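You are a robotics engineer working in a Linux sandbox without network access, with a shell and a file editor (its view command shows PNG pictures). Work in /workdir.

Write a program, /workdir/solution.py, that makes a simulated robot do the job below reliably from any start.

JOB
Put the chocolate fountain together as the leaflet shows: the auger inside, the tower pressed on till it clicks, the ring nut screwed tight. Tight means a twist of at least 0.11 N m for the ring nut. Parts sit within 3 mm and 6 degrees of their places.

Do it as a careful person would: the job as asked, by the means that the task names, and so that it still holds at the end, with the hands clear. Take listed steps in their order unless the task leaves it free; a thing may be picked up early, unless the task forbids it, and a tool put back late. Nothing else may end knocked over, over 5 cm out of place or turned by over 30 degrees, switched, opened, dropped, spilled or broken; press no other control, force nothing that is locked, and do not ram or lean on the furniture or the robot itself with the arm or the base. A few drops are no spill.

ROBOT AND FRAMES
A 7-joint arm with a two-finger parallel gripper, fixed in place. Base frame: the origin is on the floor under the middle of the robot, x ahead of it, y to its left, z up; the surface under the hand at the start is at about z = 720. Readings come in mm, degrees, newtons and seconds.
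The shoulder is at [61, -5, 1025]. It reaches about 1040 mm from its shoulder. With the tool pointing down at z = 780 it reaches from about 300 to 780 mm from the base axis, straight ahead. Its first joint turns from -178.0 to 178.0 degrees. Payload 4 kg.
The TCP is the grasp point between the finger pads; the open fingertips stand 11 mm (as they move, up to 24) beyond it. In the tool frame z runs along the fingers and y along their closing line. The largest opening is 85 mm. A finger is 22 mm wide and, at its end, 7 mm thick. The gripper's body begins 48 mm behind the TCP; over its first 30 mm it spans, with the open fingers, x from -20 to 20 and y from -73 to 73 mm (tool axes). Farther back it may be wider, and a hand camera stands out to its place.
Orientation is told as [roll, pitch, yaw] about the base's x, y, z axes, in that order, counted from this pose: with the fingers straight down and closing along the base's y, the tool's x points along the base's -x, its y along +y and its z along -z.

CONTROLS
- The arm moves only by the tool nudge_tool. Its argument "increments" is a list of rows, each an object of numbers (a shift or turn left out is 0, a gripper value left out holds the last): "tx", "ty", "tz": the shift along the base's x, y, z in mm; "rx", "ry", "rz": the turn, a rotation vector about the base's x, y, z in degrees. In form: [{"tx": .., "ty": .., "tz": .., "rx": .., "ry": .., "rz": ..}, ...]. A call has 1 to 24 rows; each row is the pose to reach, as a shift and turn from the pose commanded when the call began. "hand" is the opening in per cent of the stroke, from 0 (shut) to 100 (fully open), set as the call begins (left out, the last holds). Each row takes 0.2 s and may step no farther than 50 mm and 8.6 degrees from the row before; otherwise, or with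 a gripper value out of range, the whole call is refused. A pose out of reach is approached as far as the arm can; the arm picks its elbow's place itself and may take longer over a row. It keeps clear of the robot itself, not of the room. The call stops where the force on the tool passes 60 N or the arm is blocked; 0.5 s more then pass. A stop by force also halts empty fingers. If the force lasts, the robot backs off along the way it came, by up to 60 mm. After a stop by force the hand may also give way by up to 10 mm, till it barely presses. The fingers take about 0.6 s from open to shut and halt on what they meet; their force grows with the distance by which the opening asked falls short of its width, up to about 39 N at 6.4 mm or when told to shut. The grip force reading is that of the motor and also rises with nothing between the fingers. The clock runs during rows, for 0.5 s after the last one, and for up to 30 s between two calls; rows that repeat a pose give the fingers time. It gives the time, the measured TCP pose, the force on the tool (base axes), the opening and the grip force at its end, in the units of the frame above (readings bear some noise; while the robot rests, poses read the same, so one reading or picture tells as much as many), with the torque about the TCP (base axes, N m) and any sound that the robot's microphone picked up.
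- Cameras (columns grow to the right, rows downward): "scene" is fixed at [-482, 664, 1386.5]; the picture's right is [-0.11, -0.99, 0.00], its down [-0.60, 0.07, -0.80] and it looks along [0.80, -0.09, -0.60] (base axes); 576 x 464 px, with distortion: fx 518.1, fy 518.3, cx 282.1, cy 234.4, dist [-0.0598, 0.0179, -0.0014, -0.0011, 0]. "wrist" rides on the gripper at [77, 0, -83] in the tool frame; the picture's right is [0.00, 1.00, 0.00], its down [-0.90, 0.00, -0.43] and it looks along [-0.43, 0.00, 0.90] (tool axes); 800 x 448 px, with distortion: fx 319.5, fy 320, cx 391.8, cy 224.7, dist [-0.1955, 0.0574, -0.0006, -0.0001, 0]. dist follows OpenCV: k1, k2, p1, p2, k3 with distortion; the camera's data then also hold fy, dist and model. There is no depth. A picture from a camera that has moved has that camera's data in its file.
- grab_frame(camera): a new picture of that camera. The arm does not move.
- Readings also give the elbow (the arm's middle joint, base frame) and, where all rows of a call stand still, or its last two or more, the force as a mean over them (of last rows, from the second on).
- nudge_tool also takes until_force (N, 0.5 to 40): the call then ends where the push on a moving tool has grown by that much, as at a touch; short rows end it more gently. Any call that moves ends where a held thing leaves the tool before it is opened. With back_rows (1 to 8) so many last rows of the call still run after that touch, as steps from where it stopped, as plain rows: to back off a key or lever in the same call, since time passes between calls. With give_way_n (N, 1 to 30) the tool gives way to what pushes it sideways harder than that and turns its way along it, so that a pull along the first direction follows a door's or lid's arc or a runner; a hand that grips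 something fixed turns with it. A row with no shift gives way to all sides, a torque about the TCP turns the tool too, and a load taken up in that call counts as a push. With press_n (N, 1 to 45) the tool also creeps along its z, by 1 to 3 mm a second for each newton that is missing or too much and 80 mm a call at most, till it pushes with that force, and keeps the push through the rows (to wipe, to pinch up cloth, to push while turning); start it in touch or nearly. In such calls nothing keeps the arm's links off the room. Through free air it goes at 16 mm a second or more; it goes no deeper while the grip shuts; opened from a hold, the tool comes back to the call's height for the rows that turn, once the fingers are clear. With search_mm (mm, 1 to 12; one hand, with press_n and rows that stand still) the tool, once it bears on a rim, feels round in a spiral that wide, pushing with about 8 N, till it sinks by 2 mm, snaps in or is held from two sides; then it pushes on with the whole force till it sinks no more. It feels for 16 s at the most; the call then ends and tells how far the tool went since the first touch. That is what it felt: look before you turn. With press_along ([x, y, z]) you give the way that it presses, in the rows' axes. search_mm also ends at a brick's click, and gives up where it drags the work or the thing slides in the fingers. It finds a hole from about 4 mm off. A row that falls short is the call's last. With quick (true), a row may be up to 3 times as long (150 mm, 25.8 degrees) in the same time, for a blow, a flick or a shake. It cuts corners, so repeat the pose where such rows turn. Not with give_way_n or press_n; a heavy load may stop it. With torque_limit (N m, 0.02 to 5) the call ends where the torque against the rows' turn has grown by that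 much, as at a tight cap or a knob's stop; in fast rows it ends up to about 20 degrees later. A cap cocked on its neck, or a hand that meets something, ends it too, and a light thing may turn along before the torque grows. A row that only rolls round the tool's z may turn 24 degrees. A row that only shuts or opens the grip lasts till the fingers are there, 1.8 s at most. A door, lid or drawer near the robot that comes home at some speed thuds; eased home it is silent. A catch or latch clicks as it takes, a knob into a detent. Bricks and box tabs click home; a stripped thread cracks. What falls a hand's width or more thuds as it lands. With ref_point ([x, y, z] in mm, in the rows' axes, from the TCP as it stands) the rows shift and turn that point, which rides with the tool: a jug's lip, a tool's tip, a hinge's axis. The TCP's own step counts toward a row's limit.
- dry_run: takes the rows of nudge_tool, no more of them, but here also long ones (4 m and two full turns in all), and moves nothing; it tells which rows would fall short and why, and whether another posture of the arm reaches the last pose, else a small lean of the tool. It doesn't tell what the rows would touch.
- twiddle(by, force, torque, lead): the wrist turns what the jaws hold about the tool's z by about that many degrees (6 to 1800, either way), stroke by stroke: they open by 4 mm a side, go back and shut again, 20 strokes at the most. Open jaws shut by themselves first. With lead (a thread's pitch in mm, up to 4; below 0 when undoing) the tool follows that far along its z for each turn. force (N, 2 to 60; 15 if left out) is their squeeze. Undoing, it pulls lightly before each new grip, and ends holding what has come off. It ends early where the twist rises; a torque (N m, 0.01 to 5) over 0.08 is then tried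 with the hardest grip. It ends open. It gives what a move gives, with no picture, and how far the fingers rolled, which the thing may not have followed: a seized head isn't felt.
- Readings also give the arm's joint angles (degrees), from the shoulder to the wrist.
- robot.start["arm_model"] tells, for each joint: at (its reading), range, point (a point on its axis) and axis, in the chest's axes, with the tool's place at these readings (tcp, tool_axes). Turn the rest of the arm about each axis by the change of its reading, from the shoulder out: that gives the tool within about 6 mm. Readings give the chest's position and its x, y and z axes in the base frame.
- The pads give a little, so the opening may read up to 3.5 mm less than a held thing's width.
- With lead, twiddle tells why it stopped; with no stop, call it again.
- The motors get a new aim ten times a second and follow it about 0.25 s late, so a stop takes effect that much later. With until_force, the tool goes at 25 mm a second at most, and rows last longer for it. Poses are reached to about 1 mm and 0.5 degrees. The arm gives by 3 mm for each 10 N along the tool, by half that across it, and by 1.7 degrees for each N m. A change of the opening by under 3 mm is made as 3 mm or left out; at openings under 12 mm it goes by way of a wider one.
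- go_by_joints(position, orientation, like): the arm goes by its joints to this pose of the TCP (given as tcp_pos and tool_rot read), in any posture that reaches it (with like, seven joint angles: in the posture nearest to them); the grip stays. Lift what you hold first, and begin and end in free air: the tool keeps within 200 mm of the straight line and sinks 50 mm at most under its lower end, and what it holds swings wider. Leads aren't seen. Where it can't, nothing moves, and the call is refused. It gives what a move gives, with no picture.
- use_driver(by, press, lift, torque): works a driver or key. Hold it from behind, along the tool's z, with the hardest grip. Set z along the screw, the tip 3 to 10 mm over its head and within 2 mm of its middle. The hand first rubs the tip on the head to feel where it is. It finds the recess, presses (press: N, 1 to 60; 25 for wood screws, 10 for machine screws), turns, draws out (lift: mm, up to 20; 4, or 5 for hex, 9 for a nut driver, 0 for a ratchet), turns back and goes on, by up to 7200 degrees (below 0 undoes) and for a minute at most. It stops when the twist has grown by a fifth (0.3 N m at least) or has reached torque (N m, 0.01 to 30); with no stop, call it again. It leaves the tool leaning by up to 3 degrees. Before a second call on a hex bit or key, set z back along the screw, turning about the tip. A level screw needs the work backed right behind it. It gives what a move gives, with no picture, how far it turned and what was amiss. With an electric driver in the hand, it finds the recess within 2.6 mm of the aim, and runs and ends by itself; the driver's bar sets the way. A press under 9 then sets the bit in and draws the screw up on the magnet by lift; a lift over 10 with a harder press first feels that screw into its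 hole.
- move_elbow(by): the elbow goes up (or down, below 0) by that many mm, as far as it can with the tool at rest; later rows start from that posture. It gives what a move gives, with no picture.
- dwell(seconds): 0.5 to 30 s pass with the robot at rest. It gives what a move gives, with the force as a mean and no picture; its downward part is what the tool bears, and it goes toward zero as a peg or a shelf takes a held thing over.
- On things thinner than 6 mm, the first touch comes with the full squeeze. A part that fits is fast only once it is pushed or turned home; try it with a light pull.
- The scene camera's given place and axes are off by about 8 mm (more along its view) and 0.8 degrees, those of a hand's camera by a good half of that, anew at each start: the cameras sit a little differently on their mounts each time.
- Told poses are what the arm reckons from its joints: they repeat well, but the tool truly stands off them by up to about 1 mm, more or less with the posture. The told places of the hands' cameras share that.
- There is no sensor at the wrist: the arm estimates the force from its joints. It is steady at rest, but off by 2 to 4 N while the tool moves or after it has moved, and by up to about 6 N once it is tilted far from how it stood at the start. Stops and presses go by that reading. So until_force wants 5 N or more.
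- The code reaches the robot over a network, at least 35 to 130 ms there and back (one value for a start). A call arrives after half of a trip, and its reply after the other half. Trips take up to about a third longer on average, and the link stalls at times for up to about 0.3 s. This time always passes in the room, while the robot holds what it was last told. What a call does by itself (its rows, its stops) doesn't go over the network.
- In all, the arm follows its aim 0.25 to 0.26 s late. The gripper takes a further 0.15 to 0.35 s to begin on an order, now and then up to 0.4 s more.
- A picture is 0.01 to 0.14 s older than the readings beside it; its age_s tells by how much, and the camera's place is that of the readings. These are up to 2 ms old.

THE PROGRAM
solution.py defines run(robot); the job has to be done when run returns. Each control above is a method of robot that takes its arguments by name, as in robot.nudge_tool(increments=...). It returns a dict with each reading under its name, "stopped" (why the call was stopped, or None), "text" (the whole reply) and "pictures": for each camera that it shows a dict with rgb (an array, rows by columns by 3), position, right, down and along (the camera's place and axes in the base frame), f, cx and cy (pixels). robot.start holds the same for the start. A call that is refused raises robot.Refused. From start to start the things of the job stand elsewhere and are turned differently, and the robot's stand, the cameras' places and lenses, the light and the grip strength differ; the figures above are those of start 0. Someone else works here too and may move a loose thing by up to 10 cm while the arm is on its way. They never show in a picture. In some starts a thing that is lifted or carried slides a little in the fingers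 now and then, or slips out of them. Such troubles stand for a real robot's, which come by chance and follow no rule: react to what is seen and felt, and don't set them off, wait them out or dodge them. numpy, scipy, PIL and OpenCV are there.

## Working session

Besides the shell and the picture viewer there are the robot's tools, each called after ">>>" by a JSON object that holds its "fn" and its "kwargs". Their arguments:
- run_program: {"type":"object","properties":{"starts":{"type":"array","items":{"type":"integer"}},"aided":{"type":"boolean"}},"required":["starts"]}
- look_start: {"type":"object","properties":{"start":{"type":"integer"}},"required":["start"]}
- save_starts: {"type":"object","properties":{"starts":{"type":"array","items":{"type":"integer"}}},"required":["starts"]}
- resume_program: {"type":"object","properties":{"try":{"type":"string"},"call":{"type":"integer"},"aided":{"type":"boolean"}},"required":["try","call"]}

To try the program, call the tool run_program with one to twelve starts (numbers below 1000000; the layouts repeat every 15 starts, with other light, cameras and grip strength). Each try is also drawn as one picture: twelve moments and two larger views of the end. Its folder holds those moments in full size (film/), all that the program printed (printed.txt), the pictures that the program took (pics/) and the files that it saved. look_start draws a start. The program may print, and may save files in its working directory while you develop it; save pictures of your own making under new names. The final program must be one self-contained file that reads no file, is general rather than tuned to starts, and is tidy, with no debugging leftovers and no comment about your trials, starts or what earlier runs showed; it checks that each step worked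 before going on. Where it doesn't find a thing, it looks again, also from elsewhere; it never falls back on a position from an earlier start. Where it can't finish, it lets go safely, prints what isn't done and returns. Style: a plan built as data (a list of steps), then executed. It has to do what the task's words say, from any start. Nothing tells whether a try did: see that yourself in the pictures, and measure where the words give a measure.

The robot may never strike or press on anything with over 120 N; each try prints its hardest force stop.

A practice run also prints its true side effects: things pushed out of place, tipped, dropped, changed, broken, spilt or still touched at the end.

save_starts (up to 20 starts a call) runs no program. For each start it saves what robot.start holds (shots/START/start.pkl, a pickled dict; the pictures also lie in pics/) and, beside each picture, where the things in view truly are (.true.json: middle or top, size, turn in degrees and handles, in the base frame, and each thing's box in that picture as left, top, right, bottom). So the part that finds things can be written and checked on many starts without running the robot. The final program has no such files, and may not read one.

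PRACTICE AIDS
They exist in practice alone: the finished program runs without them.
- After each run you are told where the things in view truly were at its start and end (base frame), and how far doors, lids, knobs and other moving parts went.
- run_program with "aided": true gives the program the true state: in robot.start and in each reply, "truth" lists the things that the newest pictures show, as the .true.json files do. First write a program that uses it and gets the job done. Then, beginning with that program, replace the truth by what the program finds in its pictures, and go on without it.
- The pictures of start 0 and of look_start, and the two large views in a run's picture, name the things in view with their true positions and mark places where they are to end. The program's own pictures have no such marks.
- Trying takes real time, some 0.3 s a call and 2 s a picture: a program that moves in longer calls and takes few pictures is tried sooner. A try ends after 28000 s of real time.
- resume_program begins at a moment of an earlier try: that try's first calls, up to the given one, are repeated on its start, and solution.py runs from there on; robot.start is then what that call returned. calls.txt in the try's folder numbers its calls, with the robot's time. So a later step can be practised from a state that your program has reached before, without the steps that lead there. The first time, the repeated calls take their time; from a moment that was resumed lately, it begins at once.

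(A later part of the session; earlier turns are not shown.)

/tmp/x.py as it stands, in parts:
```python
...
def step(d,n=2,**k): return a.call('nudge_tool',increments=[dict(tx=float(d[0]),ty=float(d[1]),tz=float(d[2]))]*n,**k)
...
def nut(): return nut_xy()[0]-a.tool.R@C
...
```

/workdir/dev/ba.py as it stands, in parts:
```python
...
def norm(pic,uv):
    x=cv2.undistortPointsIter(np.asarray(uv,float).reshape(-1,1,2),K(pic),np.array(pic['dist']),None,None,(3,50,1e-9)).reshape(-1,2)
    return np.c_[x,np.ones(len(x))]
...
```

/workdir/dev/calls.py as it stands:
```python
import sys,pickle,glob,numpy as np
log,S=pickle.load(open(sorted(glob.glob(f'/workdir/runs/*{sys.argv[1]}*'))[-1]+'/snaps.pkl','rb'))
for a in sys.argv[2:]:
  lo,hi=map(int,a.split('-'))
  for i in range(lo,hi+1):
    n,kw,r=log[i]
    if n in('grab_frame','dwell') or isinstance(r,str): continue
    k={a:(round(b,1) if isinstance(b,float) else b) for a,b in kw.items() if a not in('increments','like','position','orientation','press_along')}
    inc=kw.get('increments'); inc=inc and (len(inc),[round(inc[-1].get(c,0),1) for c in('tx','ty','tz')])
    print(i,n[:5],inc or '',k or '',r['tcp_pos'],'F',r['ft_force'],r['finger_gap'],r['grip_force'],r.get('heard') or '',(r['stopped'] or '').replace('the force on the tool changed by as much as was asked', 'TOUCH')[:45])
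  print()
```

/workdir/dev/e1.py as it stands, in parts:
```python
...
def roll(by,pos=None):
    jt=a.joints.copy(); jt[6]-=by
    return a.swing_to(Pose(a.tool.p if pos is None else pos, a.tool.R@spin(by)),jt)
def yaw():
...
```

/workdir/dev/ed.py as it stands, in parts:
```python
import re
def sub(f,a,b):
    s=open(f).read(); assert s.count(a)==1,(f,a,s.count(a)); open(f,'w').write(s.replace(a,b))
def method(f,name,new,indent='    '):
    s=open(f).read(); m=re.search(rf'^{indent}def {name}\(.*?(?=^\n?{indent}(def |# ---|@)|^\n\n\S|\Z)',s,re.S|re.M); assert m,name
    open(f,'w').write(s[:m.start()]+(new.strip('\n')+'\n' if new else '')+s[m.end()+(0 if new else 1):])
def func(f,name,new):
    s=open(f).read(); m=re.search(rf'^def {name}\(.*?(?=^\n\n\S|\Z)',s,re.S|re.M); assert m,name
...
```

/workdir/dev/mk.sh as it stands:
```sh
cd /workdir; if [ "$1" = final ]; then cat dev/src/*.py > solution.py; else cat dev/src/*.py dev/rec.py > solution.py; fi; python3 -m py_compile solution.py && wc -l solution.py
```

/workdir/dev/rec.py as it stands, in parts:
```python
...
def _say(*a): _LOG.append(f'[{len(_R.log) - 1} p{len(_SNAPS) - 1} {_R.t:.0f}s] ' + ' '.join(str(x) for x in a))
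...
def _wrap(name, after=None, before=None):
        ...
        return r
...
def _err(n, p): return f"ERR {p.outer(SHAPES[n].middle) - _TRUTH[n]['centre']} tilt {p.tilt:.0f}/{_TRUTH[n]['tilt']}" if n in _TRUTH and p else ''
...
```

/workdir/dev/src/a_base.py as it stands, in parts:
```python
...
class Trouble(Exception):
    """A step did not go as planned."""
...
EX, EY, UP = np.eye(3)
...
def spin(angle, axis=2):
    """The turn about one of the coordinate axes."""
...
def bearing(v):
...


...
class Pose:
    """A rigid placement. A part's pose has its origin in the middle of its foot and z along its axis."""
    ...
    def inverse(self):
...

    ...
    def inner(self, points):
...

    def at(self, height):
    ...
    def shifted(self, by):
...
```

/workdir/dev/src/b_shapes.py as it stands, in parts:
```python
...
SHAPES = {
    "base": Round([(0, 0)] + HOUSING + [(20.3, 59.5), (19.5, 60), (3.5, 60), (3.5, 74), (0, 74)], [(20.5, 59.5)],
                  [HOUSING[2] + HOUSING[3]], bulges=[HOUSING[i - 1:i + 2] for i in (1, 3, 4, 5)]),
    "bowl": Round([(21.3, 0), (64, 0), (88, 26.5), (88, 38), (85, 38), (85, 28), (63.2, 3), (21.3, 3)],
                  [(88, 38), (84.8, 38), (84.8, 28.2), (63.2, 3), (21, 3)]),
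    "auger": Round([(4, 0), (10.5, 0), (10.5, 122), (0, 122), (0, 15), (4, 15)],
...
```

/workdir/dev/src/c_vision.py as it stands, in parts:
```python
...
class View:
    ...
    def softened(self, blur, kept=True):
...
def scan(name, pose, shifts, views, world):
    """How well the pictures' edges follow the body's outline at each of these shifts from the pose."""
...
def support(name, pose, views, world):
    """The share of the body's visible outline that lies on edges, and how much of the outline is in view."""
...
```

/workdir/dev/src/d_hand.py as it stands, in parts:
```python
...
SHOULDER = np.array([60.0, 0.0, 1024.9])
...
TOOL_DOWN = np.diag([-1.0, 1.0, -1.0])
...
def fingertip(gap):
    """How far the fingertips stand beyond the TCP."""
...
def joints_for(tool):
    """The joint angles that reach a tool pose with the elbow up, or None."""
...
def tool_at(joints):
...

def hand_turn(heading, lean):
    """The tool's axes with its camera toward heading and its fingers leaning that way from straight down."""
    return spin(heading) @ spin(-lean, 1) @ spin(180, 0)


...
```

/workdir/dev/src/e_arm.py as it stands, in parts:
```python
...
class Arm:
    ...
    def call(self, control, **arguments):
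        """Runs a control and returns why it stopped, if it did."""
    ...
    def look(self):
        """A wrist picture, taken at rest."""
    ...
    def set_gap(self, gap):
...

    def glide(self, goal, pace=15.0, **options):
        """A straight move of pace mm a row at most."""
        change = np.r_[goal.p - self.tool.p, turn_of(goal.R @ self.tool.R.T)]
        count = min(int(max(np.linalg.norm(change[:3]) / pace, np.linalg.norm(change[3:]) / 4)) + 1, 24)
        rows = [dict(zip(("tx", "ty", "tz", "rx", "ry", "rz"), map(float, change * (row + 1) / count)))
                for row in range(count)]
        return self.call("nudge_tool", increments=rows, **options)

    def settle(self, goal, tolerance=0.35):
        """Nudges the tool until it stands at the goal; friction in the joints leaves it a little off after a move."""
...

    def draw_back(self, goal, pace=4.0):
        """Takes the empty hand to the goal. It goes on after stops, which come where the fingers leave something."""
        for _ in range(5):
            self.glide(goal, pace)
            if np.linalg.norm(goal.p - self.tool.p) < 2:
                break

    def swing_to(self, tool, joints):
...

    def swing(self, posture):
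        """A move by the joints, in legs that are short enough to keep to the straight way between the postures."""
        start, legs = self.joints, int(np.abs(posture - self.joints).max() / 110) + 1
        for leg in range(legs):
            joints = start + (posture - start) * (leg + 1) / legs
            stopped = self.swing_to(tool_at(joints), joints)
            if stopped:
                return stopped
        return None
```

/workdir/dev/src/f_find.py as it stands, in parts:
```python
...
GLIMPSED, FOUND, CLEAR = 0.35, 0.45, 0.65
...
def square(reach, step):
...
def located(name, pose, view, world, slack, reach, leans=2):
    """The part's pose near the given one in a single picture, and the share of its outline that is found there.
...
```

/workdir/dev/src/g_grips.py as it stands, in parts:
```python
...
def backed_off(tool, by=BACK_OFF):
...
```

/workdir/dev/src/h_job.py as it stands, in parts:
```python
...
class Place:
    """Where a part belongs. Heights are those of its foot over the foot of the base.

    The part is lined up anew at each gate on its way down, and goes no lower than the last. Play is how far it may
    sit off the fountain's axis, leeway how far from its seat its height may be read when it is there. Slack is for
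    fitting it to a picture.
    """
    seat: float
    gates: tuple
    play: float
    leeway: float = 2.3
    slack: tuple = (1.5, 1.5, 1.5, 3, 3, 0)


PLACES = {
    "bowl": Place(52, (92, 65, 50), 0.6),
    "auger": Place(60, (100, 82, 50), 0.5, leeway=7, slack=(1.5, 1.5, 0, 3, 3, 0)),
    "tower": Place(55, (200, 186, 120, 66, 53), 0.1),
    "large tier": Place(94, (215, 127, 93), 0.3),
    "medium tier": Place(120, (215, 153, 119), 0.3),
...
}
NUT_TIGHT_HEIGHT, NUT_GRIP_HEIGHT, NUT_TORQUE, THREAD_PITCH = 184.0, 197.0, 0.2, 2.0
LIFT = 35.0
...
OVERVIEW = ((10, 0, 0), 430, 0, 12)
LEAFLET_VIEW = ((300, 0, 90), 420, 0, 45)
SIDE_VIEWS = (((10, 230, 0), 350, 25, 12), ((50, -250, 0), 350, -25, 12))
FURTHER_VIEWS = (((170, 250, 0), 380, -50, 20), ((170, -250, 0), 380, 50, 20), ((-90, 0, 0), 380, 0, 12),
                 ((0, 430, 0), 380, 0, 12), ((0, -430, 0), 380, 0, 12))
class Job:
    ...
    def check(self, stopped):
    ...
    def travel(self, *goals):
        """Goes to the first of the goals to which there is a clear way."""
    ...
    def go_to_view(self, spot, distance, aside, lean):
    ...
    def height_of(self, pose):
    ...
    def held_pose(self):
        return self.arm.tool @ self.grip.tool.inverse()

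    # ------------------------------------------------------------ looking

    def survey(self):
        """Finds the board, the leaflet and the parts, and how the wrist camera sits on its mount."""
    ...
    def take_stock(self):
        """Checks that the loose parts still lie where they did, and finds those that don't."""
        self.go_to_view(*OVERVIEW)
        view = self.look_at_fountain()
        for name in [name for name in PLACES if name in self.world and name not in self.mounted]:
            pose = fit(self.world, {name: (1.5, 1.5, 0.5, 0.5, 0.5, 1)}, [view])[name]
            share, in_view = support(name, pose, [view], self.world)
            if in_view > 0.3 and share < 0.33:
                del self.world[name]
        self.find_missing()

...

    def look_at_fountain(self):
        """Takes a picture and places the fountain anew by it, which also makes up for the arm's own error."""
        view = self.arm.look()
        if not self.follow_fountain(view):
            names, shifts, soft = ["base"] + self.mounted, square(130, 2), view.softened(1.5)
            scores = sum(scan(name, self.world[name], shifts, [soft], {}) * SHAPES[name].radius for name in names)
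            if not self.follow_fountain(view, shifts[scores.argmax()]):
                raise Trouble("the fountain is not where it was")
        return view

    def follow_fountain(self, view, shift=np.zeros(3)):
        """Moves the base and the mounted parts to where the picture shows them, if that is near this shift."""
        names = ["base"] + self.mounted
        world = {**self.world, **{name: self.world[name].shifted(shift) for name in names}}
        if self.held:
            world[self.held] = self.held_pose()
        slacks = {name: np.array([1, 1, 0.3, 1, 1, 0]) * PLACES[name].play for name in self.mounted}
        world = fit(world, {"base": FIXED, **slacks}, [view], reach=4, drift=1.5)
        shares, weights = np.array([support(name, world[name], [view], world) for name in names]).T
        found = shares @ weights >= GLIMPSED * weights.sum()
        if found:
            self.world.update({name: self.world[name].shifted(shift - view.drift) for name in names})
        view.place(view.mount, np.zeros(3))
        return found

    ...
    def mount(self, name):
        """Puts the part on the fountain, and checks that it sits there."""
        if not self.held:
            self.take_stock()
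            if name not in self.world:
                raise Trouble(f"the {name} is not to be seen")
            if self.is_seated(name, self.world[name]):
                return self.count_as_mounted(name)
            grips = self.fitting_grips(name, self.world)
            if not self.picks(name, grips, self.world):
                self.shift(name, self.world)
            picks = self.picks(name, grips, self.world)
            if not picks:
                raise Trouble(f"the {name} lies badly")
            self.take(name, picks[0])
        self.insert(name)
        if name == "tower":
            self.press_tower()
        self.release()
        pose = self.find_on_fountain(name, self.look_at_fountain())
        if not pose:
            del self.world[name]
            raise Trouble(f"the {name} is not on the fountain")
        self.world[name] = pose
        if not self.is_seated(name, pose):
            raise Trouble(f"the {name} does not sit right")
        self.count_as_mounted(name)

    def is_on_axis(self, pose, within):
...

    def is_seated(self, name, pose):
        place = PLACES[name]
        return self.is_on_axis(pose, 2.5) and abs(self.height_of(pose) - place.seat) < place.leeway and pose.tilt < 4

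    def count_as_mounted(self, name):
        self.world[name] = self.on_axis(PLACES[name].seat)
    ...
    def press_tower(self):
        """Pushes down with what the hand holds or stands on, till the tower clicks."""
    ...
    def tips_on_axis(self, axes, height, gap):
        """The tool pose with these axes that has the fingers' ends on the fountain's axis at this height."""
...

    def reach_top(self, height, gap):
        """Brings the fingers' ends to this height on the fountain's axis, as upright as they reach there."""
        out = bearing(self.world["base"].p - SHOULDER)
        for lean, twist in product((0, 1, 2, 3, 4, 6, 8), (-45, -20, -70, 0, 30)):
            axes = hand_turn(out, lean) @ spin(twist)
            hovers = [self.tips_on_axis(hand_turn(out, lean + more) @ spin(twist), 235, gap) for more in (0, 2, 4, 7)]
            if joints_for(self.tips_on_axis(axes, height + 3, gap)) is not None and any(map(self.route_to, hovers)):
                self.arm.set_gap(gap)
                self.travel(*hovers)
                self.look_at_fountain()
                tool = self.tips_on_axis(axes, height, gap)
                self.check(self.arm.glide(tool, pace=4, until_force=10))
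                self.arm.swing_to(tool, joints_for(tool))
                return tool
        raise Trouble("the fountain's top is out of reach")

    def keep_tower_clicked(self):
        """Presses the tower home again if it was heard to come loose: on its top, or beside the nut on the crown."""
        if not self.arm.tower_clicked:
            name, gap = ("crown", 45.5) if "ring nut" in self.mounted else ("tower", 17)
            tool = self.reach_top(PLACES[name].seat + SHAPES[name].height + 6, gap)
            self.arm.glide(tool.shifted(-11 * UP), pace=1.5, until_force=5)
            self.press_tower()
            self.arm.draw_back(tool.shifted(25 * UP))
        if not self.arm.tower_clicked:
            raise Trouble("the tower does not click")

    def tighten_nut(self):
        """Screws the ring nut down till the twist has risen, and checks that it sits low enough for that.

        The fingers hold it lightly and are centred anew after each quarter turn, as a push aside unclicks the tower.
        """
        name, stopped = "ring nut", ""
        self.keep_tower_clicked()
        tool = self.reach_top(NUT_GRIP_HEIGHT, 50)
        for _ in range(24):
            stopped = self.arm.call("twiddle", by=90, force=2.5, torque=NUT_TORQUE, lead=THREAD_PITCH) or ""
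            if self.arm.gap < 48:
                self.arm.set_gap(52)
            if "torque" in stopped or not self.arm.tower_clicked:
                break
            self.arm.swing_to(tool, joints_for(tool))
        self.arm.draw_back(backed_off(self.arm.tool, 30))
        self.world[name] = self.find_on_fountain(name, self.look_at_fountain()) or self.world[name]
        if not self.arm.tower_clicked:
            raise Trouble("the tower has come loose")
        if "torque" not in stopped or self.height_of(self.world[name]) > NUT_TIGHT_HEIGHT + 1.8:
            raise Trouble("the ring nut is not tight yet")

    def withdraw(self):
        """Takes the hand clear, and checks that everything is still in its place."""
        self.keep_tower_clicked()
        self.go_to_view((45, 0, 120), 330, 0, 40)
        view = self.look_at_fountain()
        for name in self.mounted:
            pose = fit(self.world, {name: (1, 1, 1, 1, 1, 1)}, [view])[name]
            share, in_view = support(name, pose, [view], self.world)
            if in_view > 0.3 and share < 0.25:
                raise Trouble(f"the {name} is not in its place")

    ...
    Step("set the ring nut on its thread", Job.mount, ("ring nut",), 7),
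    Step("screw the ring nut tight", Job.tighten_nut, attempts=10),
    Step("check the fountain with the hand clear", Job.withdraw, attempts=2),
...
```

```bash
cd /workdir; tail -32 solution.py | cut -c1-260; grep -E " S " runs/041*/log.txt | cut -c1-200 | tail -14; cat dev/src/c_vision.py | sed -n 95,187p
```

```text
        r = f(self, *a, **k)
        if after: after(self, r, b, *a)
        return r
    setattr(Job, name, g)
def _d(a, b): return f'{a.p - b.p} {angle_between(a.axis, b.axis):.1f}deg'
def _err(n, p): return f"ERR {p.outer(SHAPES[n].middle) - _TRUTH[n]['centre']} tilt {p.tilt:.0f}/{_TRUTH[n]['tilt']}" if n in _TRUTH and p else ''
_wrap('__init__', before=lambda s, r: _JOB.insert(0, s))
_wrap('take', before=lambda s, n, h: _say('TAKE', n, 'cost %.0f' % h.cost, 'lean %.0f' % angle_between(h.tool.axis, -UP), 'open', h.grip.opening, joints_for(h.tool).round()), after=lambda s, r, b, n, h: _say('  gap', s.grip.width))
_wrap('look_closely', before=lambda s, n: s.world[n], after=lambda s, r, b, n: _say('  close look', _d(s.world[n], b), _err(n, s.world[n])))
def _mg(s, r, b, v):
    t = s.arm.tool.shifted(v.drift); p = t @ s.grip.tool.inverse()
    _say('  grip', _d(s.grip.tool.inverse(), b.inverse()), 'sup %.2f' % support(s.held, p, [v], s.world)[0], 'at', p.p - s.world['base'].p, 'tilt %.1f' % p.tilt, _err(s.held, p))
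_wrap('measure_grip', before=lambda s, v: s.grip.tool, after=_mg)
def _at(s): p = s.arm.tool @ s.grip.tool.inverse(); return p.p - s.world['base'].p
_low = Job.lower
def _lower(s, a, e, o, *m, **k):
    b = _at(s) - o; r = _low(s, a, e, o, *m, **k); _say('  lower', b, '->', _at(s) - o, 'F', s.arm.force); return r
Job.lower = _lower
_wrap('find_on_fountain', after=lambda s, r, b, n, v: _say('  SEAT', n, r and (_d(r, s.on_axis(PLACES[n].seat)), '%.2f' % support(n, r, [v], s.world)[0]), _err(n, r), _err('base', s.world['base'])))
_wrap('put_down', before=lambda s, t: _say('PUT DOWN', s.held, t.p))
_wrap('find_missing', before=lambda s: [n for n in PLACES if n not in s.world], after=lambda s, r, b: b and _say('SEARCHED', {n: n in s.world and (s.world[n].outer(SHAPES[n].middle).round().tolist(), round(s.world[n].tilt)) for n in b}))
_run = run; _print = print
def print(*a): _print(*a); _say('>>>', *a)
def run(robot):
    global _R
    _R = _Rec(robot); t0 = _time.process_time()
    try: _run(_R)
    except Exception: print(_tb.format_exc())
    finally:
        _say('CPU %.0f s' % (_time.process_time() - t0))
        open('log.txt', 'w').write('\n'.join(_LOG) + '\n')
        _pickle.dump((_R.log, _SNAPS), open('snaps.pkl', 'wb'))
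[507 p64 1351s] S tw 40 2 rolled 0.0 2 None C C h 183.8 (-18.0, -33.0) the twist at the wrist rose to the torque asked for
[520 p66 1368s] S tw -15 8 rolled -15.0 1 pop p p h 183.4 (-3.0, -18.0) 
[554 p69 1414s] S --- 40.0 True
[557 p70 1426s] S tw 40 8 rolled 0.0 2 None C C h 183.4 (-4.0, -18.0) the twist at the wrist rose to the torque asked for
[566 p72 1439s] S tw -15 8 rolled -15.0 1 None C C h 183.5 (11.0, -17.0) 
[571 p73 1445s] S --- 42.8 True
[574 p74 1458s] S tw 40 2 rolled 2.0 2 None C C h 183.5 (3.0, -18.0) the twist at the wrist rose to the torque asked for
[583 p76 1471s] S tw -15 8 rolled -15.0 1 pop p p h 183.1 (17.0, -3.0) 
[620 p79 1520s] S --- 40.4 True
[623 p80 1532s] S tw 40 2 rolled 2.0 2 None C C h 183.2 (11.0, -3.0) the twist at the wrist rose to the torque asked for
[632 p82 1546s] S tw -15 8 rolled -15.0 1 None C C h 183.2 (26.0, -2.0) 
[645 p83 1559s] S --- 40.4 True
[648 p84 1572s] S tw 40 8 rolled 1.0 2 None C C h 183.2 (11.0, -2.0) the twist at the wrist rose to the torque asked for
[658 p86 1586s] S tw -15 8 rolled -15.0 1 None C C h 183.1 (26.0, -2.0) 
        eye = pose.inner(self.camera.p)
        spacing = max(pixels_apart * np.linalg.norm(eye - shape.middle) / self.focal[0], 1.0)
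        points, tangents = shape.edges(eye, spacing)
        facing = ~shape.hides(points, eye)
        points, tangents = pose.outer(points[facing]), tangents[facing] @ pose.R.T
        seen = self.sees(points, bodies)
        points, tangents = points[seen], tangents[seen]
        along = unit(self.project(points + 0.1 * tangents) - self.project(points))
        return points, np.c_[along[:, 1], -along[:, 0]], seen.sum() / max(len(seen), 1)

    def snap(self, pixels, normals, reach):
        """How far along its normal the likeliest edge lies from each pixel, and how clear that edge is."""
        offsets = steps_within(1.5 * reach + 0.5, 0.25)
        lines = pixels[:, None] + offsets[:, None] * normals[:, None]
        edges = sample(self.edges, 2 * lines + 0.5)
        length = np.linalg.norm(edges, axis=2) + 1e-9
        profile = length * np.maximum((edges * doubled(normals)[:, None]).sum(2) / length, 0) ** 3
        before, here, after = profile[:, :-2], profile[:, 1:-1], profile[:, 2:]
        clarity = np.where((here > before) & (here >= after), here ** 2 / (here ** 2 + self.faint ** 2), 0)
        best = np.arange(len(pixels)), (clarity * here ** 0.3 * np.exp(-0.5 * (offsets[1:-1] / reach) ** 2)).argmax(1)
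        vertex = (after - before)[best] / (2 * (2 * here - before - after)[best] + 1e-9)
        return offsets[1:-1][best[1]] + 0.25 * np.clip(vertex, -1, 1), clarity[best]


def bodies_of(world, without=()):
    return [(SHAPES[name], pose) for name, pose in world.items() if name not in without]


def scan(name, pose, shifts, views, world):
    """How well the pictures' edges follow the body's outline at each of these shifts from the pose."""
    total, weight = np.zeros(len(shifts)), 0.3
    for view in views:
        points, normals, share = view.trace(SHAPES[name], pose, bodies_of(world, [name]), 5)
        if share > 0.2:
            found = sample(view.outline, view.project(points, shifts)).reshape(len(shifts), -1)
            total += share * found @ np.float32(doubled(normals)).ravel() / len(points)
            weight += share
    return total / weight


def support(name, pose, views, world):
    """The share of the body's visible outline that lies on edges, and how much of the outline is in view."""
    total = weight = 0.0
    for view in views:
        points, normals, share = view.trace(SHAPES[name], pose, bodies_of(world, [name]), 3)
        if share > 0.1:
            offsets, clarity = view.snap(view.project(points), normals, 1.0)
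            total += share * np.mean(clarity * np.exp(-0.5 * (offsets / 0.8) ** 2))
            weight += share
    return total / max(weight, 1e-6), weight


def fit(world, slacks, views, reach=2.5, axes=np.eye(3), drift=0.0, remount=False):
    """Moves the bodies named in slacks onto the pictures' edges, and returns the world with their new poses.

    A slack tells how far a body may be off: three shifts along the axes, then three turns about them.
    With drift, each camera may be off by about so much too; with remount, so may their common mount.
    """
    world, names = dict(world), list(slacks)
    first_view, first_mount = 6 * len(names), 6 * len(names) + 3 * len(views)
    slack = np.r_[np.ravel([slacks[name] for name in names]), [drift] * 3 * len(views),
                  remount * np.repeat([5, 0.7], 3)] + 1e-4
    moved = np.r_[np.zeros(first_view), np.ravel([view.drift for view in views]) * (drift > 0), np.zeros(6)]
    for width in np.geomspace(reach, 0.8, 5):
        rows, misses, weights = [np.zeros((0, len(slack)))], [[]], [[]]
        for (i, name), (k, view) in product(enumerate(names), enumerate(views)):
            pose, camera = world[name], view.camera
            points, normals, share = view.trace(SHAPES[name], pose, bodies_of(world, [name]), 3)
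            if share < 0.05:
                continue
            pixels = view.project(points)
            offsets, clarity = view.snap(pixels, normals, width)
            slope = np.einsum("dpc,pc->pd", view.project(points + 0.1 * np.eye(3)[:, None]) - pixels, normals) / 0.1
            row = np.zeros((len(points), len(slack)))
            row[:, 6 * i:6 * i + 3] = slope @ axes
            row[:, 6 * i + 3:6 * i + 6] = np.radians(np.cross(points - pose.outer(SHAPES[name].middle), slope)) @ axes
            row[:, first_view + 3 * k:first_view + 3 * k + 3] = -slope
            row[:, first_mount:] = -np.c_[slope @ camera.R, np.radians(np.cross(points - camera.p, slope)) @ camera.R]
            rows.append(row)
            misses.append(offsets)
            weights.append(clarity)
        rows, misses, weights = np.vstack(rows), np.concatenate(misses), np.concatenate(weights)
        step = np.zeros(len(slack))
        for scale in np.array([1, 0.7, 0.5, 0.5]) * width:
            weighted = rows.T * (weights / (1 + ((rows @ step - misses) / scale) ** 2) ** 2)
            step = np.linalg.solve(weighted @ rows + np.diag(slack ** -2), weighted @ misses - moved * slack ** -2)
        moved += step
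        for name, change in zip(names, step[:first_view].reshape(-1, 6)):
            middle = world[name].outer(SHAPES[name].middle)
            world[name] = world[name].turned(turn(axes @ change[3:]), middle).shifted(axes @ change[:3])
        for view, change in zip(views, step[first_view:first_mount].reshape(-1, 3)):
            view.place(view.mount @ Pose(step[-6:-3], turn(step[-3:])), view.drift + change)
    return world
```

```bash
cd /workdir; awk '/^def again/,/practice recorder/' solution.py | cut -c1-240; grep -n -A14 "^def run(robot)" solution.py | sed -n 12,34p | cut -c1-220; python3 dev/calls.py 041_ 618-624 | cut -c1-260; ls runs | tail -3
```

```text
def again():
    if not a.tower_clicked:
        a.draw_back(backed_off(a.tool,30)); reclick(197,46,11,54); j.reach_top(199,50)
def run(robot):
    prep(robot)
    np.set_printoptions(precision=1)
    j.reach_top(199,50); calib()
    for k in range(10):
        centre(80); a.set_gap(43); a.set_gap(39.6); s,h=tw(300)
        if h<184.4 or 'torque' in s: break
    for k in range(15):
        again(); centre(40); a.set_gap(43)
        if k%3: a.set_gap(39.6)
        _say('S ---',a.gap,a.tower_clicked)
        s,h=tw(40,2 if k%3<2 else 8)
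        if 'torque' in s: centre(40); a.set_gap(43); a.set_gap(39.6); tw(-15,8,0.6)


# ---- practice recorder
1537-    j=Job(robot); j.arm.mount=Pose(*_S['mount']); j.world={n:Pose(*p) for n,p in _S['world'].items()}; j.held=_S['held']; j.mounted=list(_S['mounted'])
1538-    j.grip=_S['grip'] and Grip(Pose(*_S['grip'][0]),*_S['grip'][1:]); j.arm.tower_clicked='tower' in j.mounted
1539-    return j
1540-def prep(robot):
--
1623:def run(robot):
1624-    prep(robot)
1625-    np.set_printoptions(precision=1)
1626-    j.reach_top(199,50); calib()
1627-    for k in range(10):
1628-        centre(80); a.set_gap(43); a.set_gap(39.6); s,h=tw(300)
1629-        if h<184.4 or 'torque' in s: break
1630-    for k in range(15):
1631-        again(); centre(40); a.set_gap(43)
1632-        if k%3: a.set_gap(39.6)
1633-        _say('S ---',a.gap,a.tower_clicked)
1634-        s,h=tw(40,2 if k%3<2 else 8)
1635-        if 'torque' in s: centre(40); a.set_gap(43); a.set_gap(39.6); tw(-15,8,0.6)
1636-
1637-
--
1691:def run(robot):
1692-    global _R
618 nudge (2, [-0.1, -0.6, -0.3])  [575.0, 172.9, 944.1] F [-0.6, -0.3, -1.3] 50.4 0.0  
619 nudge (4, [0, 0, 0]) {'hand': 50.6} [575.0, 172.9, 944.1] F [-0.5, -0.3, -1.3] 43.2 0.1  
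620 nudge (4, [0, 0, 0]) {'hand': 46.6} [575.4, 172.6, 944.2] F [0.9, -0.7, -1.3] 40.4 1.1  
621 twidd  {'by': 40, 'force': 2, 'torque': 0.2, 'lead': 2} [576.0, 172.3, 944.0] F [-1.2, 0.4, -2.4] 58.8 0.0  the twist at the wrist rose to the torque ask
624 nudge (2, [0.0, 0.0, 0.0])  [575.9, 172.4, 944.0] F [-1.8, 0.1, -2.4] 58.8 0.0  

039_start35
040_start35
041_start35
```

```bash
cd /workdir; grep -h REFUSED runs/*start30/log.txt | cut -c1-400 | head -3; grep -h -B3 -A3 "left the" runs/0[12]*/log.txt | grep -E "left the|TAKE|grip" | cut -c1-200 | head -20
cat > /tmp/p.py <<'EOF'
exec(open('/workdir/dev/ed.py').read())
method(H,'look_at_fountain','''
    def look_at_fountain(self):
        """Takes a picture and places the fountain anew by it, which also makes up for the arm's own error."""
        view, world = self.arm.look(), self.with_load(self.world)
        solid = [name for name in ["base"] + self.mounted if name != "auger"]
        if not self.follow_fountain(view) and sum(support(name, world[name], [view], world)[1] for name in solid) > 0.15:
            shifts, soft = square(130, 2), view.softened(1.5)
            scores = sum(scan(name, world[name], shifts, [soft], {}) * SHAPES[name].radius for name in solid)
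            if not self.follow_fountain(view, shifts[scores.argmax()]):
                raise Trouble("the fountain is not where it was")
        return view
''')
sub(H,'''        world = {**self.world, **{name: self.world[name].shifted(shift) for name in names}}
        if self.held:
            world[self.held] = self.held_pose()
''','''        world = self.with_load({**self.world, **{name: self.world[name].shifted(shift) for name in names}})
''')
sub(H,"found = shares @ weights >= GLIMPSED * weights.sum()","found = shares @ weights > GLIMPSED * weights.sum()")
sub(H,'''        return self.arm.tool @ self.grip.tool.inverse()
''','''        return self.arm.tool @ self.grip.tool.inverse()

    def with_load(self, world):
        return {**world, self.held: self.held_pose()} if self.held else world
''')
method(H,'is_seated','''
    def is_seated(self, name, pose):
        seat, leeway = PLACES[name].seat, PLACES[name].leeway
        return self.is_on_axis(pose, leeway) and abs(self.height_of(pose) - seat) < leeway and pose.tilt < 1.7 * leeway
''')
sub(H,"leeway: float = 2.3","leeway: float = 2.4")
sub(H,"how far from its seat its height may be read when it is there","how far from its seat it may seem to be when it is there")
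method(H,'reach_top','''
    def reach_top(self, height, gap):
        """Brings the fingers' ends to this height on the fountain's axis, as upright as they reach there."""
        out = bearing(self.world["base"].p - SHOULDER)
        for lean in (0, 1, 2, 3, 4, 6, 8):
            hovers = [self.tips_on_axis(hand_turn(out, lean + more), 235, gap) for more in (0, 2, 4, 7)]
            in_reach = joints_for(self.tips_on_axis(hand_turn(out, lean), height + 3, gap)) is not None
            if in_reach and any(map(self.route_to, hovers)):
                self.arm.set_gap(gap)
                self.travel(*hovers)
                self.look_at_fountain()
                tool = self.tips_on_axis(hand_turn(out, lean), height, gap)
                self.check(self.arm.glide(tool, pace=4, until_force=10))
                self.check(self.arm.settle(tool, 0.5))
                return tool
        raise Trouble("the fountain's top is out of reach")
''')
method(H,'keep_tower_clicked','''
    def keep_tower_clicked(self):
        """Presses the tower home again if it was heard to come loose: on its top, or beside the nut on the crown."""
        if not self.arm.tower_clicked:
            name, gap = ("crown", 46) if "ring nut" in self.mounted else ("tower", 17)
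            tool = self.reach_top(PLACES[name].seat + SHAPES[name].height + 6, gap)
            self.arm.glide(tool.shifted(-11 * UP), pace=1.5, until_force=5)
            self.press_tower()
            if name == "crown":
                self.arm.set_gap(gap + 8)
            self.arm.draw_back(backed_off(tool, 30))
        if not self.arm.tower_clicked:
            raise Trouble("the tower does not click")

    def centre_on_nut(self, tool):
        """Centres the open fingers on the ring nut and returns its height.

        Two pictures from opposite sides cancel the camera's own error.
        """
        name, places = "ring nut", []
        for twist in (85, -85):
            turned = tool @ Pose(R=spin(twist))
            self.check(self.arm.roll_to(turned))
            pose, share = located(name, self.world[name], self.arm.look(), self.world, (2, 2, 1.5, 0, 0, 0), 5, leans=0)
            if share < GLIMPSED:
                raise Trouble("the ring nut is not between the fingers")
            places.append(pose.p)
        self.world[name] = nut = Pose(np.mean(places, axis=0))
        self.check(self.arm.settle(Pose(nut.at(15) - (fingertip(NUT_WIDTH) - 5) * turned.axis, turned.R), 0.3))
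        return self.height_of(nut)
''')
method(H,'tighten_nut','''
    def tighten_nut(self):
        """Screws the ring nut down till the twist has risen, and checks that it sits low enough for that.

        A push aside unclicks the tower, so the fingers are centred and shut gently. A loose tower still lets the
        nut run down, but turns with it at the end.
        """
        self.keep_tower_clicked()
        tool, stopped = self.reach_top(NUT_TIGHT_HEIGHT + 15, NUT_WIDTH + 10), ""
        for _ in range(10):
            left = self.centre_on_nut(tool) - NUT_TIGHT_HEIGHT
            if "torque" in stopped or (left < 0.4 and not self.arm.tower_clicked):
                break
            for gap in (NUT_WIDTH + 3, NUT_WIDTH - 0.4):
                self.arm.set_gap(gap)
            angle = float(np.clip(left / THREAD_PITCH * 360 + 120, 60, 300))
            stopped = self.arm.call("twiddle", by=angle, force=2, torque=NUT_TORQUE, lead=THREAD_PITCH) or ""
            if self.arm.gap < NUT_WIDTH + 8:
                self.arm.set_gap(NUT_WIDTH + 12)
        self.arm.draw_back(backed_off(self.arm.tool, 30))
        if not self.arm.tower_clicked:
            raise Trouble("the tower has come loose")
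        if "torque" not in stopped or left > 1:
            raise Trouble("the ring nut is not tight yet")
''')
sub(H,"NUT_TIGHT_HEIGHT, NUT_GRIP_HEIGHT, NUT_TORQUE, THREAD_PITCH = 184.0, 197.0, 0.2, 2.0","NUT_TIGHT_HEIGHT, NUT_WIDTH, NUT_TORQUE, THREAD_PITCH = 184.0, 40.0, 0.2, 2.0")
sub(H,'Job.tighten_nut, attempts=10','Job.tighten_nut, attempts=14')
sub(H,"self.go_to_view((45, 0, 120), 330, 0, 40)","self.go_to_view(*FOUNTAIN_VIEW)")
sub(H,"LEAFLET_VIEW = ((300, 0, 90), 420, 0, 45)\n","LEAFLET_VIEW = ((300, 0, 90), 420, 0, 45)\nFOUNTAIN_VIEW = ((45, 0, 120), 340, 0, 32)\n")
method(E,'swing_to','''
    def roll_to(self, goal):
        """Turns the tool about its own axis, by way of the middle of the last joint's range."""
        middle = Pose(goal.p, self.tool.R @ spin(self.joints[6]))
        return self.glide(middle, turn_pace=8) or self.glide(goal, turn_pace=8)
''')
method(E,'swing','''
    def swing(self, posture):
        """A move by the joints, in legs that are short enough to keep to the straight way between the postures.

        Where such a move is refused, the tool is led along the same way.
        """
        stopped = None
        for joints in postures_between(self.joints, posture, 110):
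            tool = tool_at(joints)
            angles = Rotation.from_matrix(tool.R @ TOOL_DOWN).as_euler("xyz", degrees=True)
            try:
                stopped = stopped or self.call("go_by_joints", position=tool.p.tolist(), orientation=angles.tolist(),
                                               like=joints.tolist())
            except Trouble:
                for between in postures_between(self.joints, joints, 10):
                    stopped = stopped or self.glide(tool_at(between))
        return stopped
''')
sub(E,"def glide(self, goal, pace=15.0, **options):\n        \"\"\"A straight move of pace mm a row at most.\"\"\"","def glide(self, goal, pace=15.0, turn_pace=4.0, **options):\n        \"\"\"A straight move of so many mm and degrees a row.\"\"\"")
sub(E,"np.linalg.norm(change[3:]) / 4))","np.linalg.norm(change[3:]) / turn_pace))")
sub(D,'''def hand_turn(heading, lean):''','''def postures_between(start, end, step):
    """Even steps from one posture to another, the last one included, in which no joint turns by more than step."""
    return np.linspace(start, end, int(np.abs(end - start).max() / step) + 2)[1:]


def hand_turn(heading, lean):''')
sub(R,"_wrap('put_down'","_wrap('centre_on_nut', after=lambda s, r, b, t: _say('  NUT h %.1f' % r, s.world['ring nut'].p - s.world['base'].p, 'tool', s.arm.tool.inner(s.world['ring nut'].at(15)), 'J7 %.0f' % s.arm.joints[6], _err('ring nut', s.world['ring nut'])))\n_wrap('put_down'")
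EOF
python3 /tmp/p.py && sh dev/mk.sh
```

```text
[425 p64 814s] REFUSED go_by_joints it found no way there; nothing moved
[427 p64 816s] REFUSED go_by_joints it found no way there; nothing moved
[376 p64 586s] TAKE crown cost 1 lean 10 open 72.8 [52. 53.  0. 82.  2. 35. -9.]
[384 p65 602s] nudge_tool heard None | stopped in row 6: the held thing left the tool [439.4, 477.0, 784.8] [-1.9, 0.0, -1.0] 31.4 
[384 p65 602s] >>> put the crown on: the crown has left the fingers
[398 p69 620s] TAKE crown cost 1 lean 9 open 72.8 [52. 53.  0. 82.  1. 35. -7.]
[505 p83 795s] nudge_tool heard None | stopped in row 2: the held thing left the tool [625.0, 219.0, 935.5] [0.9, -0.8, 0.0] 54.8 
[512 p83 814s] nudge_tool heard None | stopped in row 2: the held thing left the tool [625.3, 220.9, 935.2] [-0.5, -1.2, 0.2] 56.1 
[565 p87 947s] nudge_tool heard None | stopped in row 2: the held thing left the tool [626.0, 219.0, 937.6] [0.0, -0.1, -1.2] 56.4 
[579 p87 1001s] nudge_tool heard pop | stopped in row 2: the held thing left the tool [625.0, 218.8, 935.2] [0.6, -1.1, 2.4] 54.5 
[588 p87 1023s] nudge_tool heard pop | stopped in row 2: the held thing left the tool [624.7, 222.1, 936.3] [-0.9, -1.8, -0.5] 52.1 
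[596 p87 1059s] nudge_tool heard pop | stopped in row 1: the held thing left the tool [628.0, 219.8, 940.7] [-2.0, -0.8, -1.4] 52.8 
[604 p87 1095s] nudge_tool heard pop | stopped in row 2: the held thing left the tool [629.9, 216.8, 942.1] [-1.7, -2.3, -1.8] 49.5 
[375 p61 670s] nudge_tool heard None | stopped in row 6: the held thing left the tool [323.7, 633.0, 960.0] [-1.1, 0.1, 5.2] 24.3 
[393 p62 698s] nudge_tool heard None | stopped in row 4: the held thing left the tool [324.0, 633.0, 966.7] [-1.8, 1.7, 0.9] 28.5 
[393 p62 698s] >>> screw the ring nut tight: the arm was stopped: stopped in row 4: the held thing left the tool; the commanded pose is now the measured one
[410 p63 730s] nudge_tool heard None | stopped in row 3: the held thing left the tool [324.6, 633.2, 965.9] [-0.9, 0.2, 3.5] 27.7 
[410 p63 730s] >>> screw the ring nut tight: the arm was stopped: stopped in row 3: the held thing left the tool; the commanded pose is now the measured one
[426 p64 755s] nudge_tool heard None | stopped in row 2: the held thing left the tool [323.9, 633.9, 959.5] [-2.5, -0.8, 3.8] 25.1 
[444 p65 786s] nudge_tool heard None | stopped in row 3: the held thing left the tool [324.6, 634.1, 967.0] [0.9, 0.3, 2.8] 28.5 
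[444 p65 786s] >>> screw the ring nut tight: the arm was stopped: stopped in row 3: the held thing left the tool; the commanded pose is now the measured one
[461 p66 817s] nudge_tool heard None | stopped in row 3: the held thing left the tool [324.5, 635.1, 967.2] [-1.1, 2.4, 1.2] 27.7 
1635 solution.py
```

```bash
cd /workdir; cat > /tmp/p.py <<'EOF'
exec(open('/workdir/dev/ed.py').read())
method(E,'draw_back','''
    def draw_back(self, goal, pace=4.0):
        """Takes the empty hand to the goal. It goes on after the stops that come where the fingers leave something."""
        for _ in range(5):
            if "left the tool" not in (self.glide(goal, pace, turn_pace=8) or ""):
                break
''')
method(E,'roll_to','''
    def roll_to(self, goal):
        """Turns the empty hand about its own axis, by way of the middle of the last joint's range."""
        self.draw_back(Pose(goal.p, self.tool.R @ spin(self.joints[6])))
        self.draw_back(goal)
''')
sub(H,"self.check(self.arm.roll_to(turned))","self.arm.roll_to(turned)")
EOF
python3 /tmp/p.py && sh dev/mk.sh; grep -h -E "stopped|blocked" runs/0[23]*/log.txt | grep -v -E "TOUCH|left the tool" | sed 's/.*| //; s/\[.*//; s/row [0-9]*/row N/' | sort | uniq -c | sort -rn | head
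```

```text
1634 solution.py
      2 
      1 stopped in row N: the torque grew by the amount asked 
      1     raise Trouble(f"the arm was stopped: {stopped}")
```

>>> {"fn": "run_program", "kwargs": {"starts": [48,47,51,45], "aided": true}}

```text
start 48: the program ran to its end; ended at 349 s after 211 calls; force stops 0; side effects: none; picture: runs/042_start48/film.png
truly, at the start (base frame, mm): crown middle [-5.0, 730.0, 731.0], turned -94.0 degrees; fountain bowl middle [142.0, 813.0, 745.0], turned -45.0 degrees; auger middle [424.0, 594.0, 787.0], turned -45.0 degrees; large tier middle [445.0, 405.0, 739.0], turned -161.0 degrees; medium tier middle [110.0, 661.0, 739.0], turned -45.0 degrees; small tier middle [269.0, 452.0, 739.0], turned 110.0 degrees; fountain tower middle [507.0, 563.0, 748.0], turned -55.0 degrees; ring nut middle [385.0, 529.0, 737.0], turned 75.0 degrees; chocolate fountain kit board middle [255.0, 636.0, 730.0], turned -45.0 degrees; fountain base middle [287.0, 668.0, 763.0], turned -45.0 degrees
truly, at the end (base frame, mm): crown middle [-5.0, 730.0, 731.0], turned -94.0 degrees; fountain bowl middle [286.0, 669.0, 797.0], turned -11.0 degrees; auger middle [287.0, 668.0, 847.0], turned -30.0 degrees; large tier middle [445.0, 405.0, 739.0], turned -161.0 degrees; medium tier middle [110.0, 661.0, 739.0], turned -45.0 degrees; small tier middle [269.0, 452.0, 739.0], turned 110.0 degrees; fountain tower middle [134.0, 796.0, 748.0], turned -69.0 degrees; ring nut middle [385.0, 529.0, 737.0], turned 75.0 degrees; fountain base middle [287.0, 668.0, 763.0], turned -45.0 degrees; chocolate fountain kit board middle [255.0, 636.0, 730.0], turned -45.0 degrees
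press the tower on over the auger: the fountain is not where it was
press the tower on over the auger: the fountain is not where it was
press the tower on over the auger: the fountain is not where it was
press the tower on over the auger: the fountain is not where it was
press the tower on over the auger: the fountain is not where it was
press the tower on over the auger: the fountain is not where it was
press the tower on over the auger: the fountain is not where it was
Not done: press the tower on over the auger; make sure that the tower has clicked; slide the large tier down the tower; slide the medium tier down the tower; slide the small tier down the tower; put the crown on; make sure that the tower is still clicked; set the ring nut on its thread; screw the ring nut tight; check the fountain with the hand clear.

start 47: the program ran to its end; ended at 267 s after 165 calls; force stops 0; side effects: none; picture: runs/042_start47/film.png
truly, at the start (base frame, mm): crown middle [426.0, 480.0, 725.0], turned 155.0 degrees; fountain bowl middle [575.0, 325.0, 745.0], turned -90.0 degrees; auger middle [620.0, -30.0, 787.0], turned -91.0 degrees; large tier middle [429.0, -167.0, 739.0], turned 44.0 degrees; medium tier middle [445.0, 240.0, 739.0], turned -90.0 degrees; small tier middle [426.0, 47.0, 739.0], turned -173.0 degrees; fountain tower middle [590.0, -77.0, 748.0], turned 95.0 degrees; ring nut middle [688.0, -244.0, 731.0], turned -43.0 degrees; fountain base middle [575.0, 120.0, 763.0], turned -90.0 degrees; chocolate fountain kit board middle [530.0, 120.0, 730.0], turned -90.0 degrees
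truly, at the end (base frame, mm): crown middle [426.0, 480.0, 725.0], turned 155.0 degrees; fountain bowl middle [575.0, 120.0, 797.0], turned -130.0 degrees; auger middle [575.0, 120.0, 847.0], turned -81.0 degrees; large tier middle [429.0, -167.0, 739.0], turned 44.0 degrees; medium tier middle [445.0, 240.0, 739.0], turned -90.0 degrees; small tier middle [426.0, 47.0, 739.0], turned -173.0 degrees; fountain tower middle [559.0, 330.0, 747.0], turned -148.0 degrees; ring nut middle [688.0, -244.0, 731.0], turned -43.0 degrees; fountain base middle [575.0, 120.0, 763.0], turned -90.0 degrees; chocolate fountain kit board middle [530.0, 120.0, 730.0], turned -90.0 degrees; chocolate fountain leaflet middle [844.0, 44.0, 853.0], turned -91.0 degrees
press the tower on over the auger: the fountain is not where it was
press the tower on over the auger: the fountain is not where it was
press the tower on over the auger: the fountain is not where it was
press the tower on over the auger: the fountain is not where it was
press the tower on over the auger: the fountain is not where it was
press the tower on over the auger: the fountain is not where it was
press the tower on over the auger: the fountain is not where it was
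Not done: press the tower on over the auger; make sure that the tower has clicked; slide the large tier down the tower; slide the medium tier down the tower; slide the small tier down the tower; put the crown on; make sure that the tower is still clicked; set the ring nut on its thread; screw the ring nut tight; check the fountain with the hand clear.

start 51: the program ran to its end; ended at 731 s after 319 calls; force stops 0; side effects: none; picture: runs/042_start51/film.png
truly, at the start (base frame, mm): crown middle [17.0, 585.0, 731.0], turned 138.0 degrees; fountain bowl middle [177.0, 636.0, 745.0], turned -45.0 degrees; auger middle [460.0, 417.0, 787.0], turned -45.0 degrees; large tier middle [397.0, 282.0, 739.0], turned -175.0 degrees; medium tier middle [145.0, 484.0, 739.0], turned -45.0 degrees; small tier middle [212.0, 356.0, 739.0], turned -114.0 degrees; fountain tower middle [607.0, 214.0, 742.0], turned -142.0 degrees; ring nut middle [623.0, 331.0, 735.0], turned 146.0 degrees; fountain base middle [322.0, 491.0, 763.0], turned -45.0 degrees; chocolate fountain kit board middle [290.0, 460.0, 730.0], turned -45.0 degrees
truly, at the end (base frame, mm): crown middle [17.0, 585.0, 731.0], turned 138.0 degrees; fountain bowl middle [346.0, 467.0, 797.0], turned -76.0 degrees; auger middle [346.0, 467.0, 847.0], turned -40.0 degrees; large tier middle [397.0, 282.0, 739.0], turned -175.0 degrees; medium tier middle [145.0, 484.0, 739.0], turned -45.0 degrees; small tier middle [212.0, 356.0, 739.0], turned -114.0 degrees; fountain tower middle [691.0, -128.0, 742.0], turned -112.0 degrees; ring nut middle [623.0, 331.0, 735.0], turned 146.0 degrees; fountain base middle [346.0, 467.0, 763.0], turned -46.0 degrees; chocolate fountain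 kit board middle [290.0, 460.0, 730.0], turned -45.0 degrees
press the tower on over the auger: the tower has left the fingers
press the tower on over the auger: the tower is not to be seen
press the tower on over the auger: the tower is not to be seen
press the tower on over the auger: the tower is not to be seen
press the tower on over the auger: the tower is not to be seen
press the tower on over the auger: the tower is not to be seen
press the tower on over the auger: the tower is not to be seen
Not done: press the tower on over the auger; make sure that the tower has clicked; slide the large tier down the tower; slide the medium tier down the tower; slide the small tier down the tower; put the crown on; make sure that the tower is still clicked; set the ring nut on its thread; screw the ring nut tight; check the fountain with the hand clear.

start 45: the program ran to its end; ended at 667 s after 358 calls; force stops 0; side effects: none; picture: runs/042_start45/film.png
truly, at the start (base frame, mm): crown middle [2.0, 691.0, 731.0], turned 21.0 degrees; fountain bowl middle [177.0, 778.0, 745.0], turned -45.0 degrees; auger middle [460.0, 559.0, 787.0], turned -45.0 degrees; large tier middle [421.0, 392.0, 739.0], turned -45.0 degrees; medium tier middle [145.0, 626.0, 739.0], turned -45.0 degrees; small tier middle [265.0, 455.0, 739.0], turned 13.0 degrees; fountain tower middle [544.0, 439.0, 748.0], turned 160.0 degrees; ring nut middle [331.0, 328.0, 734.0], turned -134.0 degrees
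truly, at the end (base frame, mm): crown middle [2.0, 691.0, 731.0], turned 21.0 degrees; fountain bowl middle [322.0, 633.0, 797.0], turned -77.0 degrees; auger middle [322.0, 633.0, 847.0], turned -30.0 degrees; large tier middle [266.0, 586.0, 826.0], turned 118.0 degrees; medium tier middle [145.0, 626.0, 739.0], turned -45.0 degrees; small tier middle [265.0, 455.0, 739.0], turned 13.0 degrees; fountain tower middle [322.0, 633.0, 854.0], turned -103.0 degrees; ring nut middle [331.0, 328.0, 734.0], turned -134.0 degrees; fountain base middle [322.0, 633.0, 763.0], turned -45.0 degrees; chocolate fountain kit board middle [290.0, 601.0, 730.0], turned -45.0 degrees; chocolate fountain leaflet middle [437.0, 834.0, 853.0], turned -44.0 degrees
slide the large tier down the tower: the large tier has left the fingers
slide the large tier down the tower: the large tier is not to be seen
slide the large tier down the tower: the large tier is not to be seen
slide the large tier down the tower: the large tier is not to be seen
slide the large tier down the tower: the large tier is not to be seen
slide the large tier down the tower: the large tier is not to be seen
slide the large tier down the tower: the large tier is not to be seen
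Not done: slide the large tier down the tower; slide the medium tier down the tower; slide the small tier down the tower; put the crown on; make sure that the tower is still clicked; set the ring nut on its thread; screw the ring nut tight; check the fountain with the hand clear.
```

```bash
cd /workdir; for s in 48 47; do grep -A7 "TAKE tower" runs/042_start$s/log.txt | cut -c1-200 | head -8; done; echo; grep -A8 "TAKE tower" runs/042_start51/log.txt | cut -c1-200 | head -12; echo;  grep -A14 "TAKE large" runs/042_start45/log.txt | cut -c1-200 | head -16
```

```text
[104 p20 187s] TAKE tower cost 51 lean 4 open 68.4 [ 52.  73.   0.  31.  -3.  79. -41.]
[109 p21 200s]   close look [-0.4 -0.1  0.2] 0.1deg ERR [0.  0.6 0.6] tilt 94/94
[115 p22 210s]   grip [ 0.4 -1.  -0.1] 0.6deg sup 0.78 at [ 148.7 -118.7   62.2] tilt 93.7 ERR [1.1 1.3 2. ] tilt 94/94
[115 p22 210s]   gap 46.0
[115 p22 210s] PUT DOWN tower [165.4 764.  758.3]
[118 p22 218s] REFUSED go_by_joints it found no way there; nothing moved
[129 p23 231s]   grip [0.1 2.3 0. ] 0.3deg sup 0.83 at [-86.1  97.3  62.1] tilt 94.2 ERR [-0.1  1.5  2.4] tilt 94/95
[131 p23 238s] nudge_tool heard None | stopped in row 7: TOUCH [165.7, 764.6, 759.8] [0.8, -0.4, 1.6] 46.0 
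[101 p20 178s] TAKE tower cost 16 lean 18 open 64.3 [ -11.   44.    0.  107.  -23.   12. -142.]
[107 p21 191s]   close look [ 0.2  0.1 -0.5] 0.4deg ERR [-0.8 -1.1  0.6] tilt 94/94
[113 p22 200s]   grip [ 0.2 -0.3  0.3] 0.1deg sup 0.71 at [  87.7 -192.    61.7] tilt 93.8 ERR [-0.7 -0.8  1.2] tilt 94/94
[113 p22 200s]   gap 42.5
[118 p23 210s] >>> press the tower on over the auger: the fountain is not where it was
[123 p24 215s] >>> press the tower on over the auger: the fountain is not where it was
[128 p25 220s] >>> press the tower on over the auger: the fountain is not where it was
[133 p26 224s] >>> press the tower on over the auger: the fountain is not where it was

[120 p24 196s] TAKE tower cost 13 lean 18 open 64.3 [  18.   49.    0.   95.  -19.   19. -144.]
[126 p25 208s]   close look [-0.5 -0.2  0. ] 0.2deg ERR [1.5 0.6 0.6] tilt 94/94
[134 p26 219s]   grip [-0.2  0.3 -0.5] 0.2deg sup 0.77 at [ 318.1 -208.5   56.5] tilt 94.1 ERR [1.  0.9 1.9] tilt 94/94
[134 p26 219s]   gap 42.8
[136 p26 223s] go_by_joints heard None | the held thing left the tool [515.0, 290.4, 853.3] [-0.9, -0.8, 0.8] 4.3 
[136 p26 223s] >>> press the tower on over the auger: the tower has left the fingers
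[167 p35 294s] SEARCHED {'tower': False}
[167 p35 294s] >>> press the tower on over the auger: the tower is not to be seen
[197 p44 380s] SEARCHED {'tower': False}

[166 p28 275s] TAKE large tier cost 33 lean 50 open 66.6 [ 25.  70.   0.  60. -39.  85. 141.]
[171 p29 289s]   close look [ 0.7  0.3 -0. ] 0.0deg ERR [0.1 0.9 1.2] tilt 0/0
[178 p30 299s]   grip [ 0.2  0.6 -0.1] 0.1deg sup 0.84 at [  99.5 -239.9   35.9] tilt 0.1 ERR [-0.   0.8  0.6] tilt 0/0
[178 p30 299s]   gap 49.2
[182 p30 315s] go_by_joints heard None | the held thing left the tool [299.5, 609.0, 1112.3] [-1.2, -1.3, -0.3] 27.4 
[182 p30 315s] >>> slide the large tier down the tower: the large tier has left the fingers
[211 p39 367s] SEARCHED {'large tier': False}
[211 p39 367s] >>> slide the large tier down the tower: the large tier is not to be seen
[240 p48 425s] SEARCHED {'large tier': False}
[240 p48 425s] >>> slide the large tier down the tower: the large tier is not to be seen
[269 p57 483s] SEARCHED {'large tier': False}
[269 p57 483s] >>> slide the large tier down the tower: the large tier is not to be seen
[298 p66 541s] SEARCHED {'large tier': False}
[298 p66 541s] >>> slide the large tier down the tower: the large tier is not to be seen
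[327 p75 599s] SEARCHED {'large tier': False}
```

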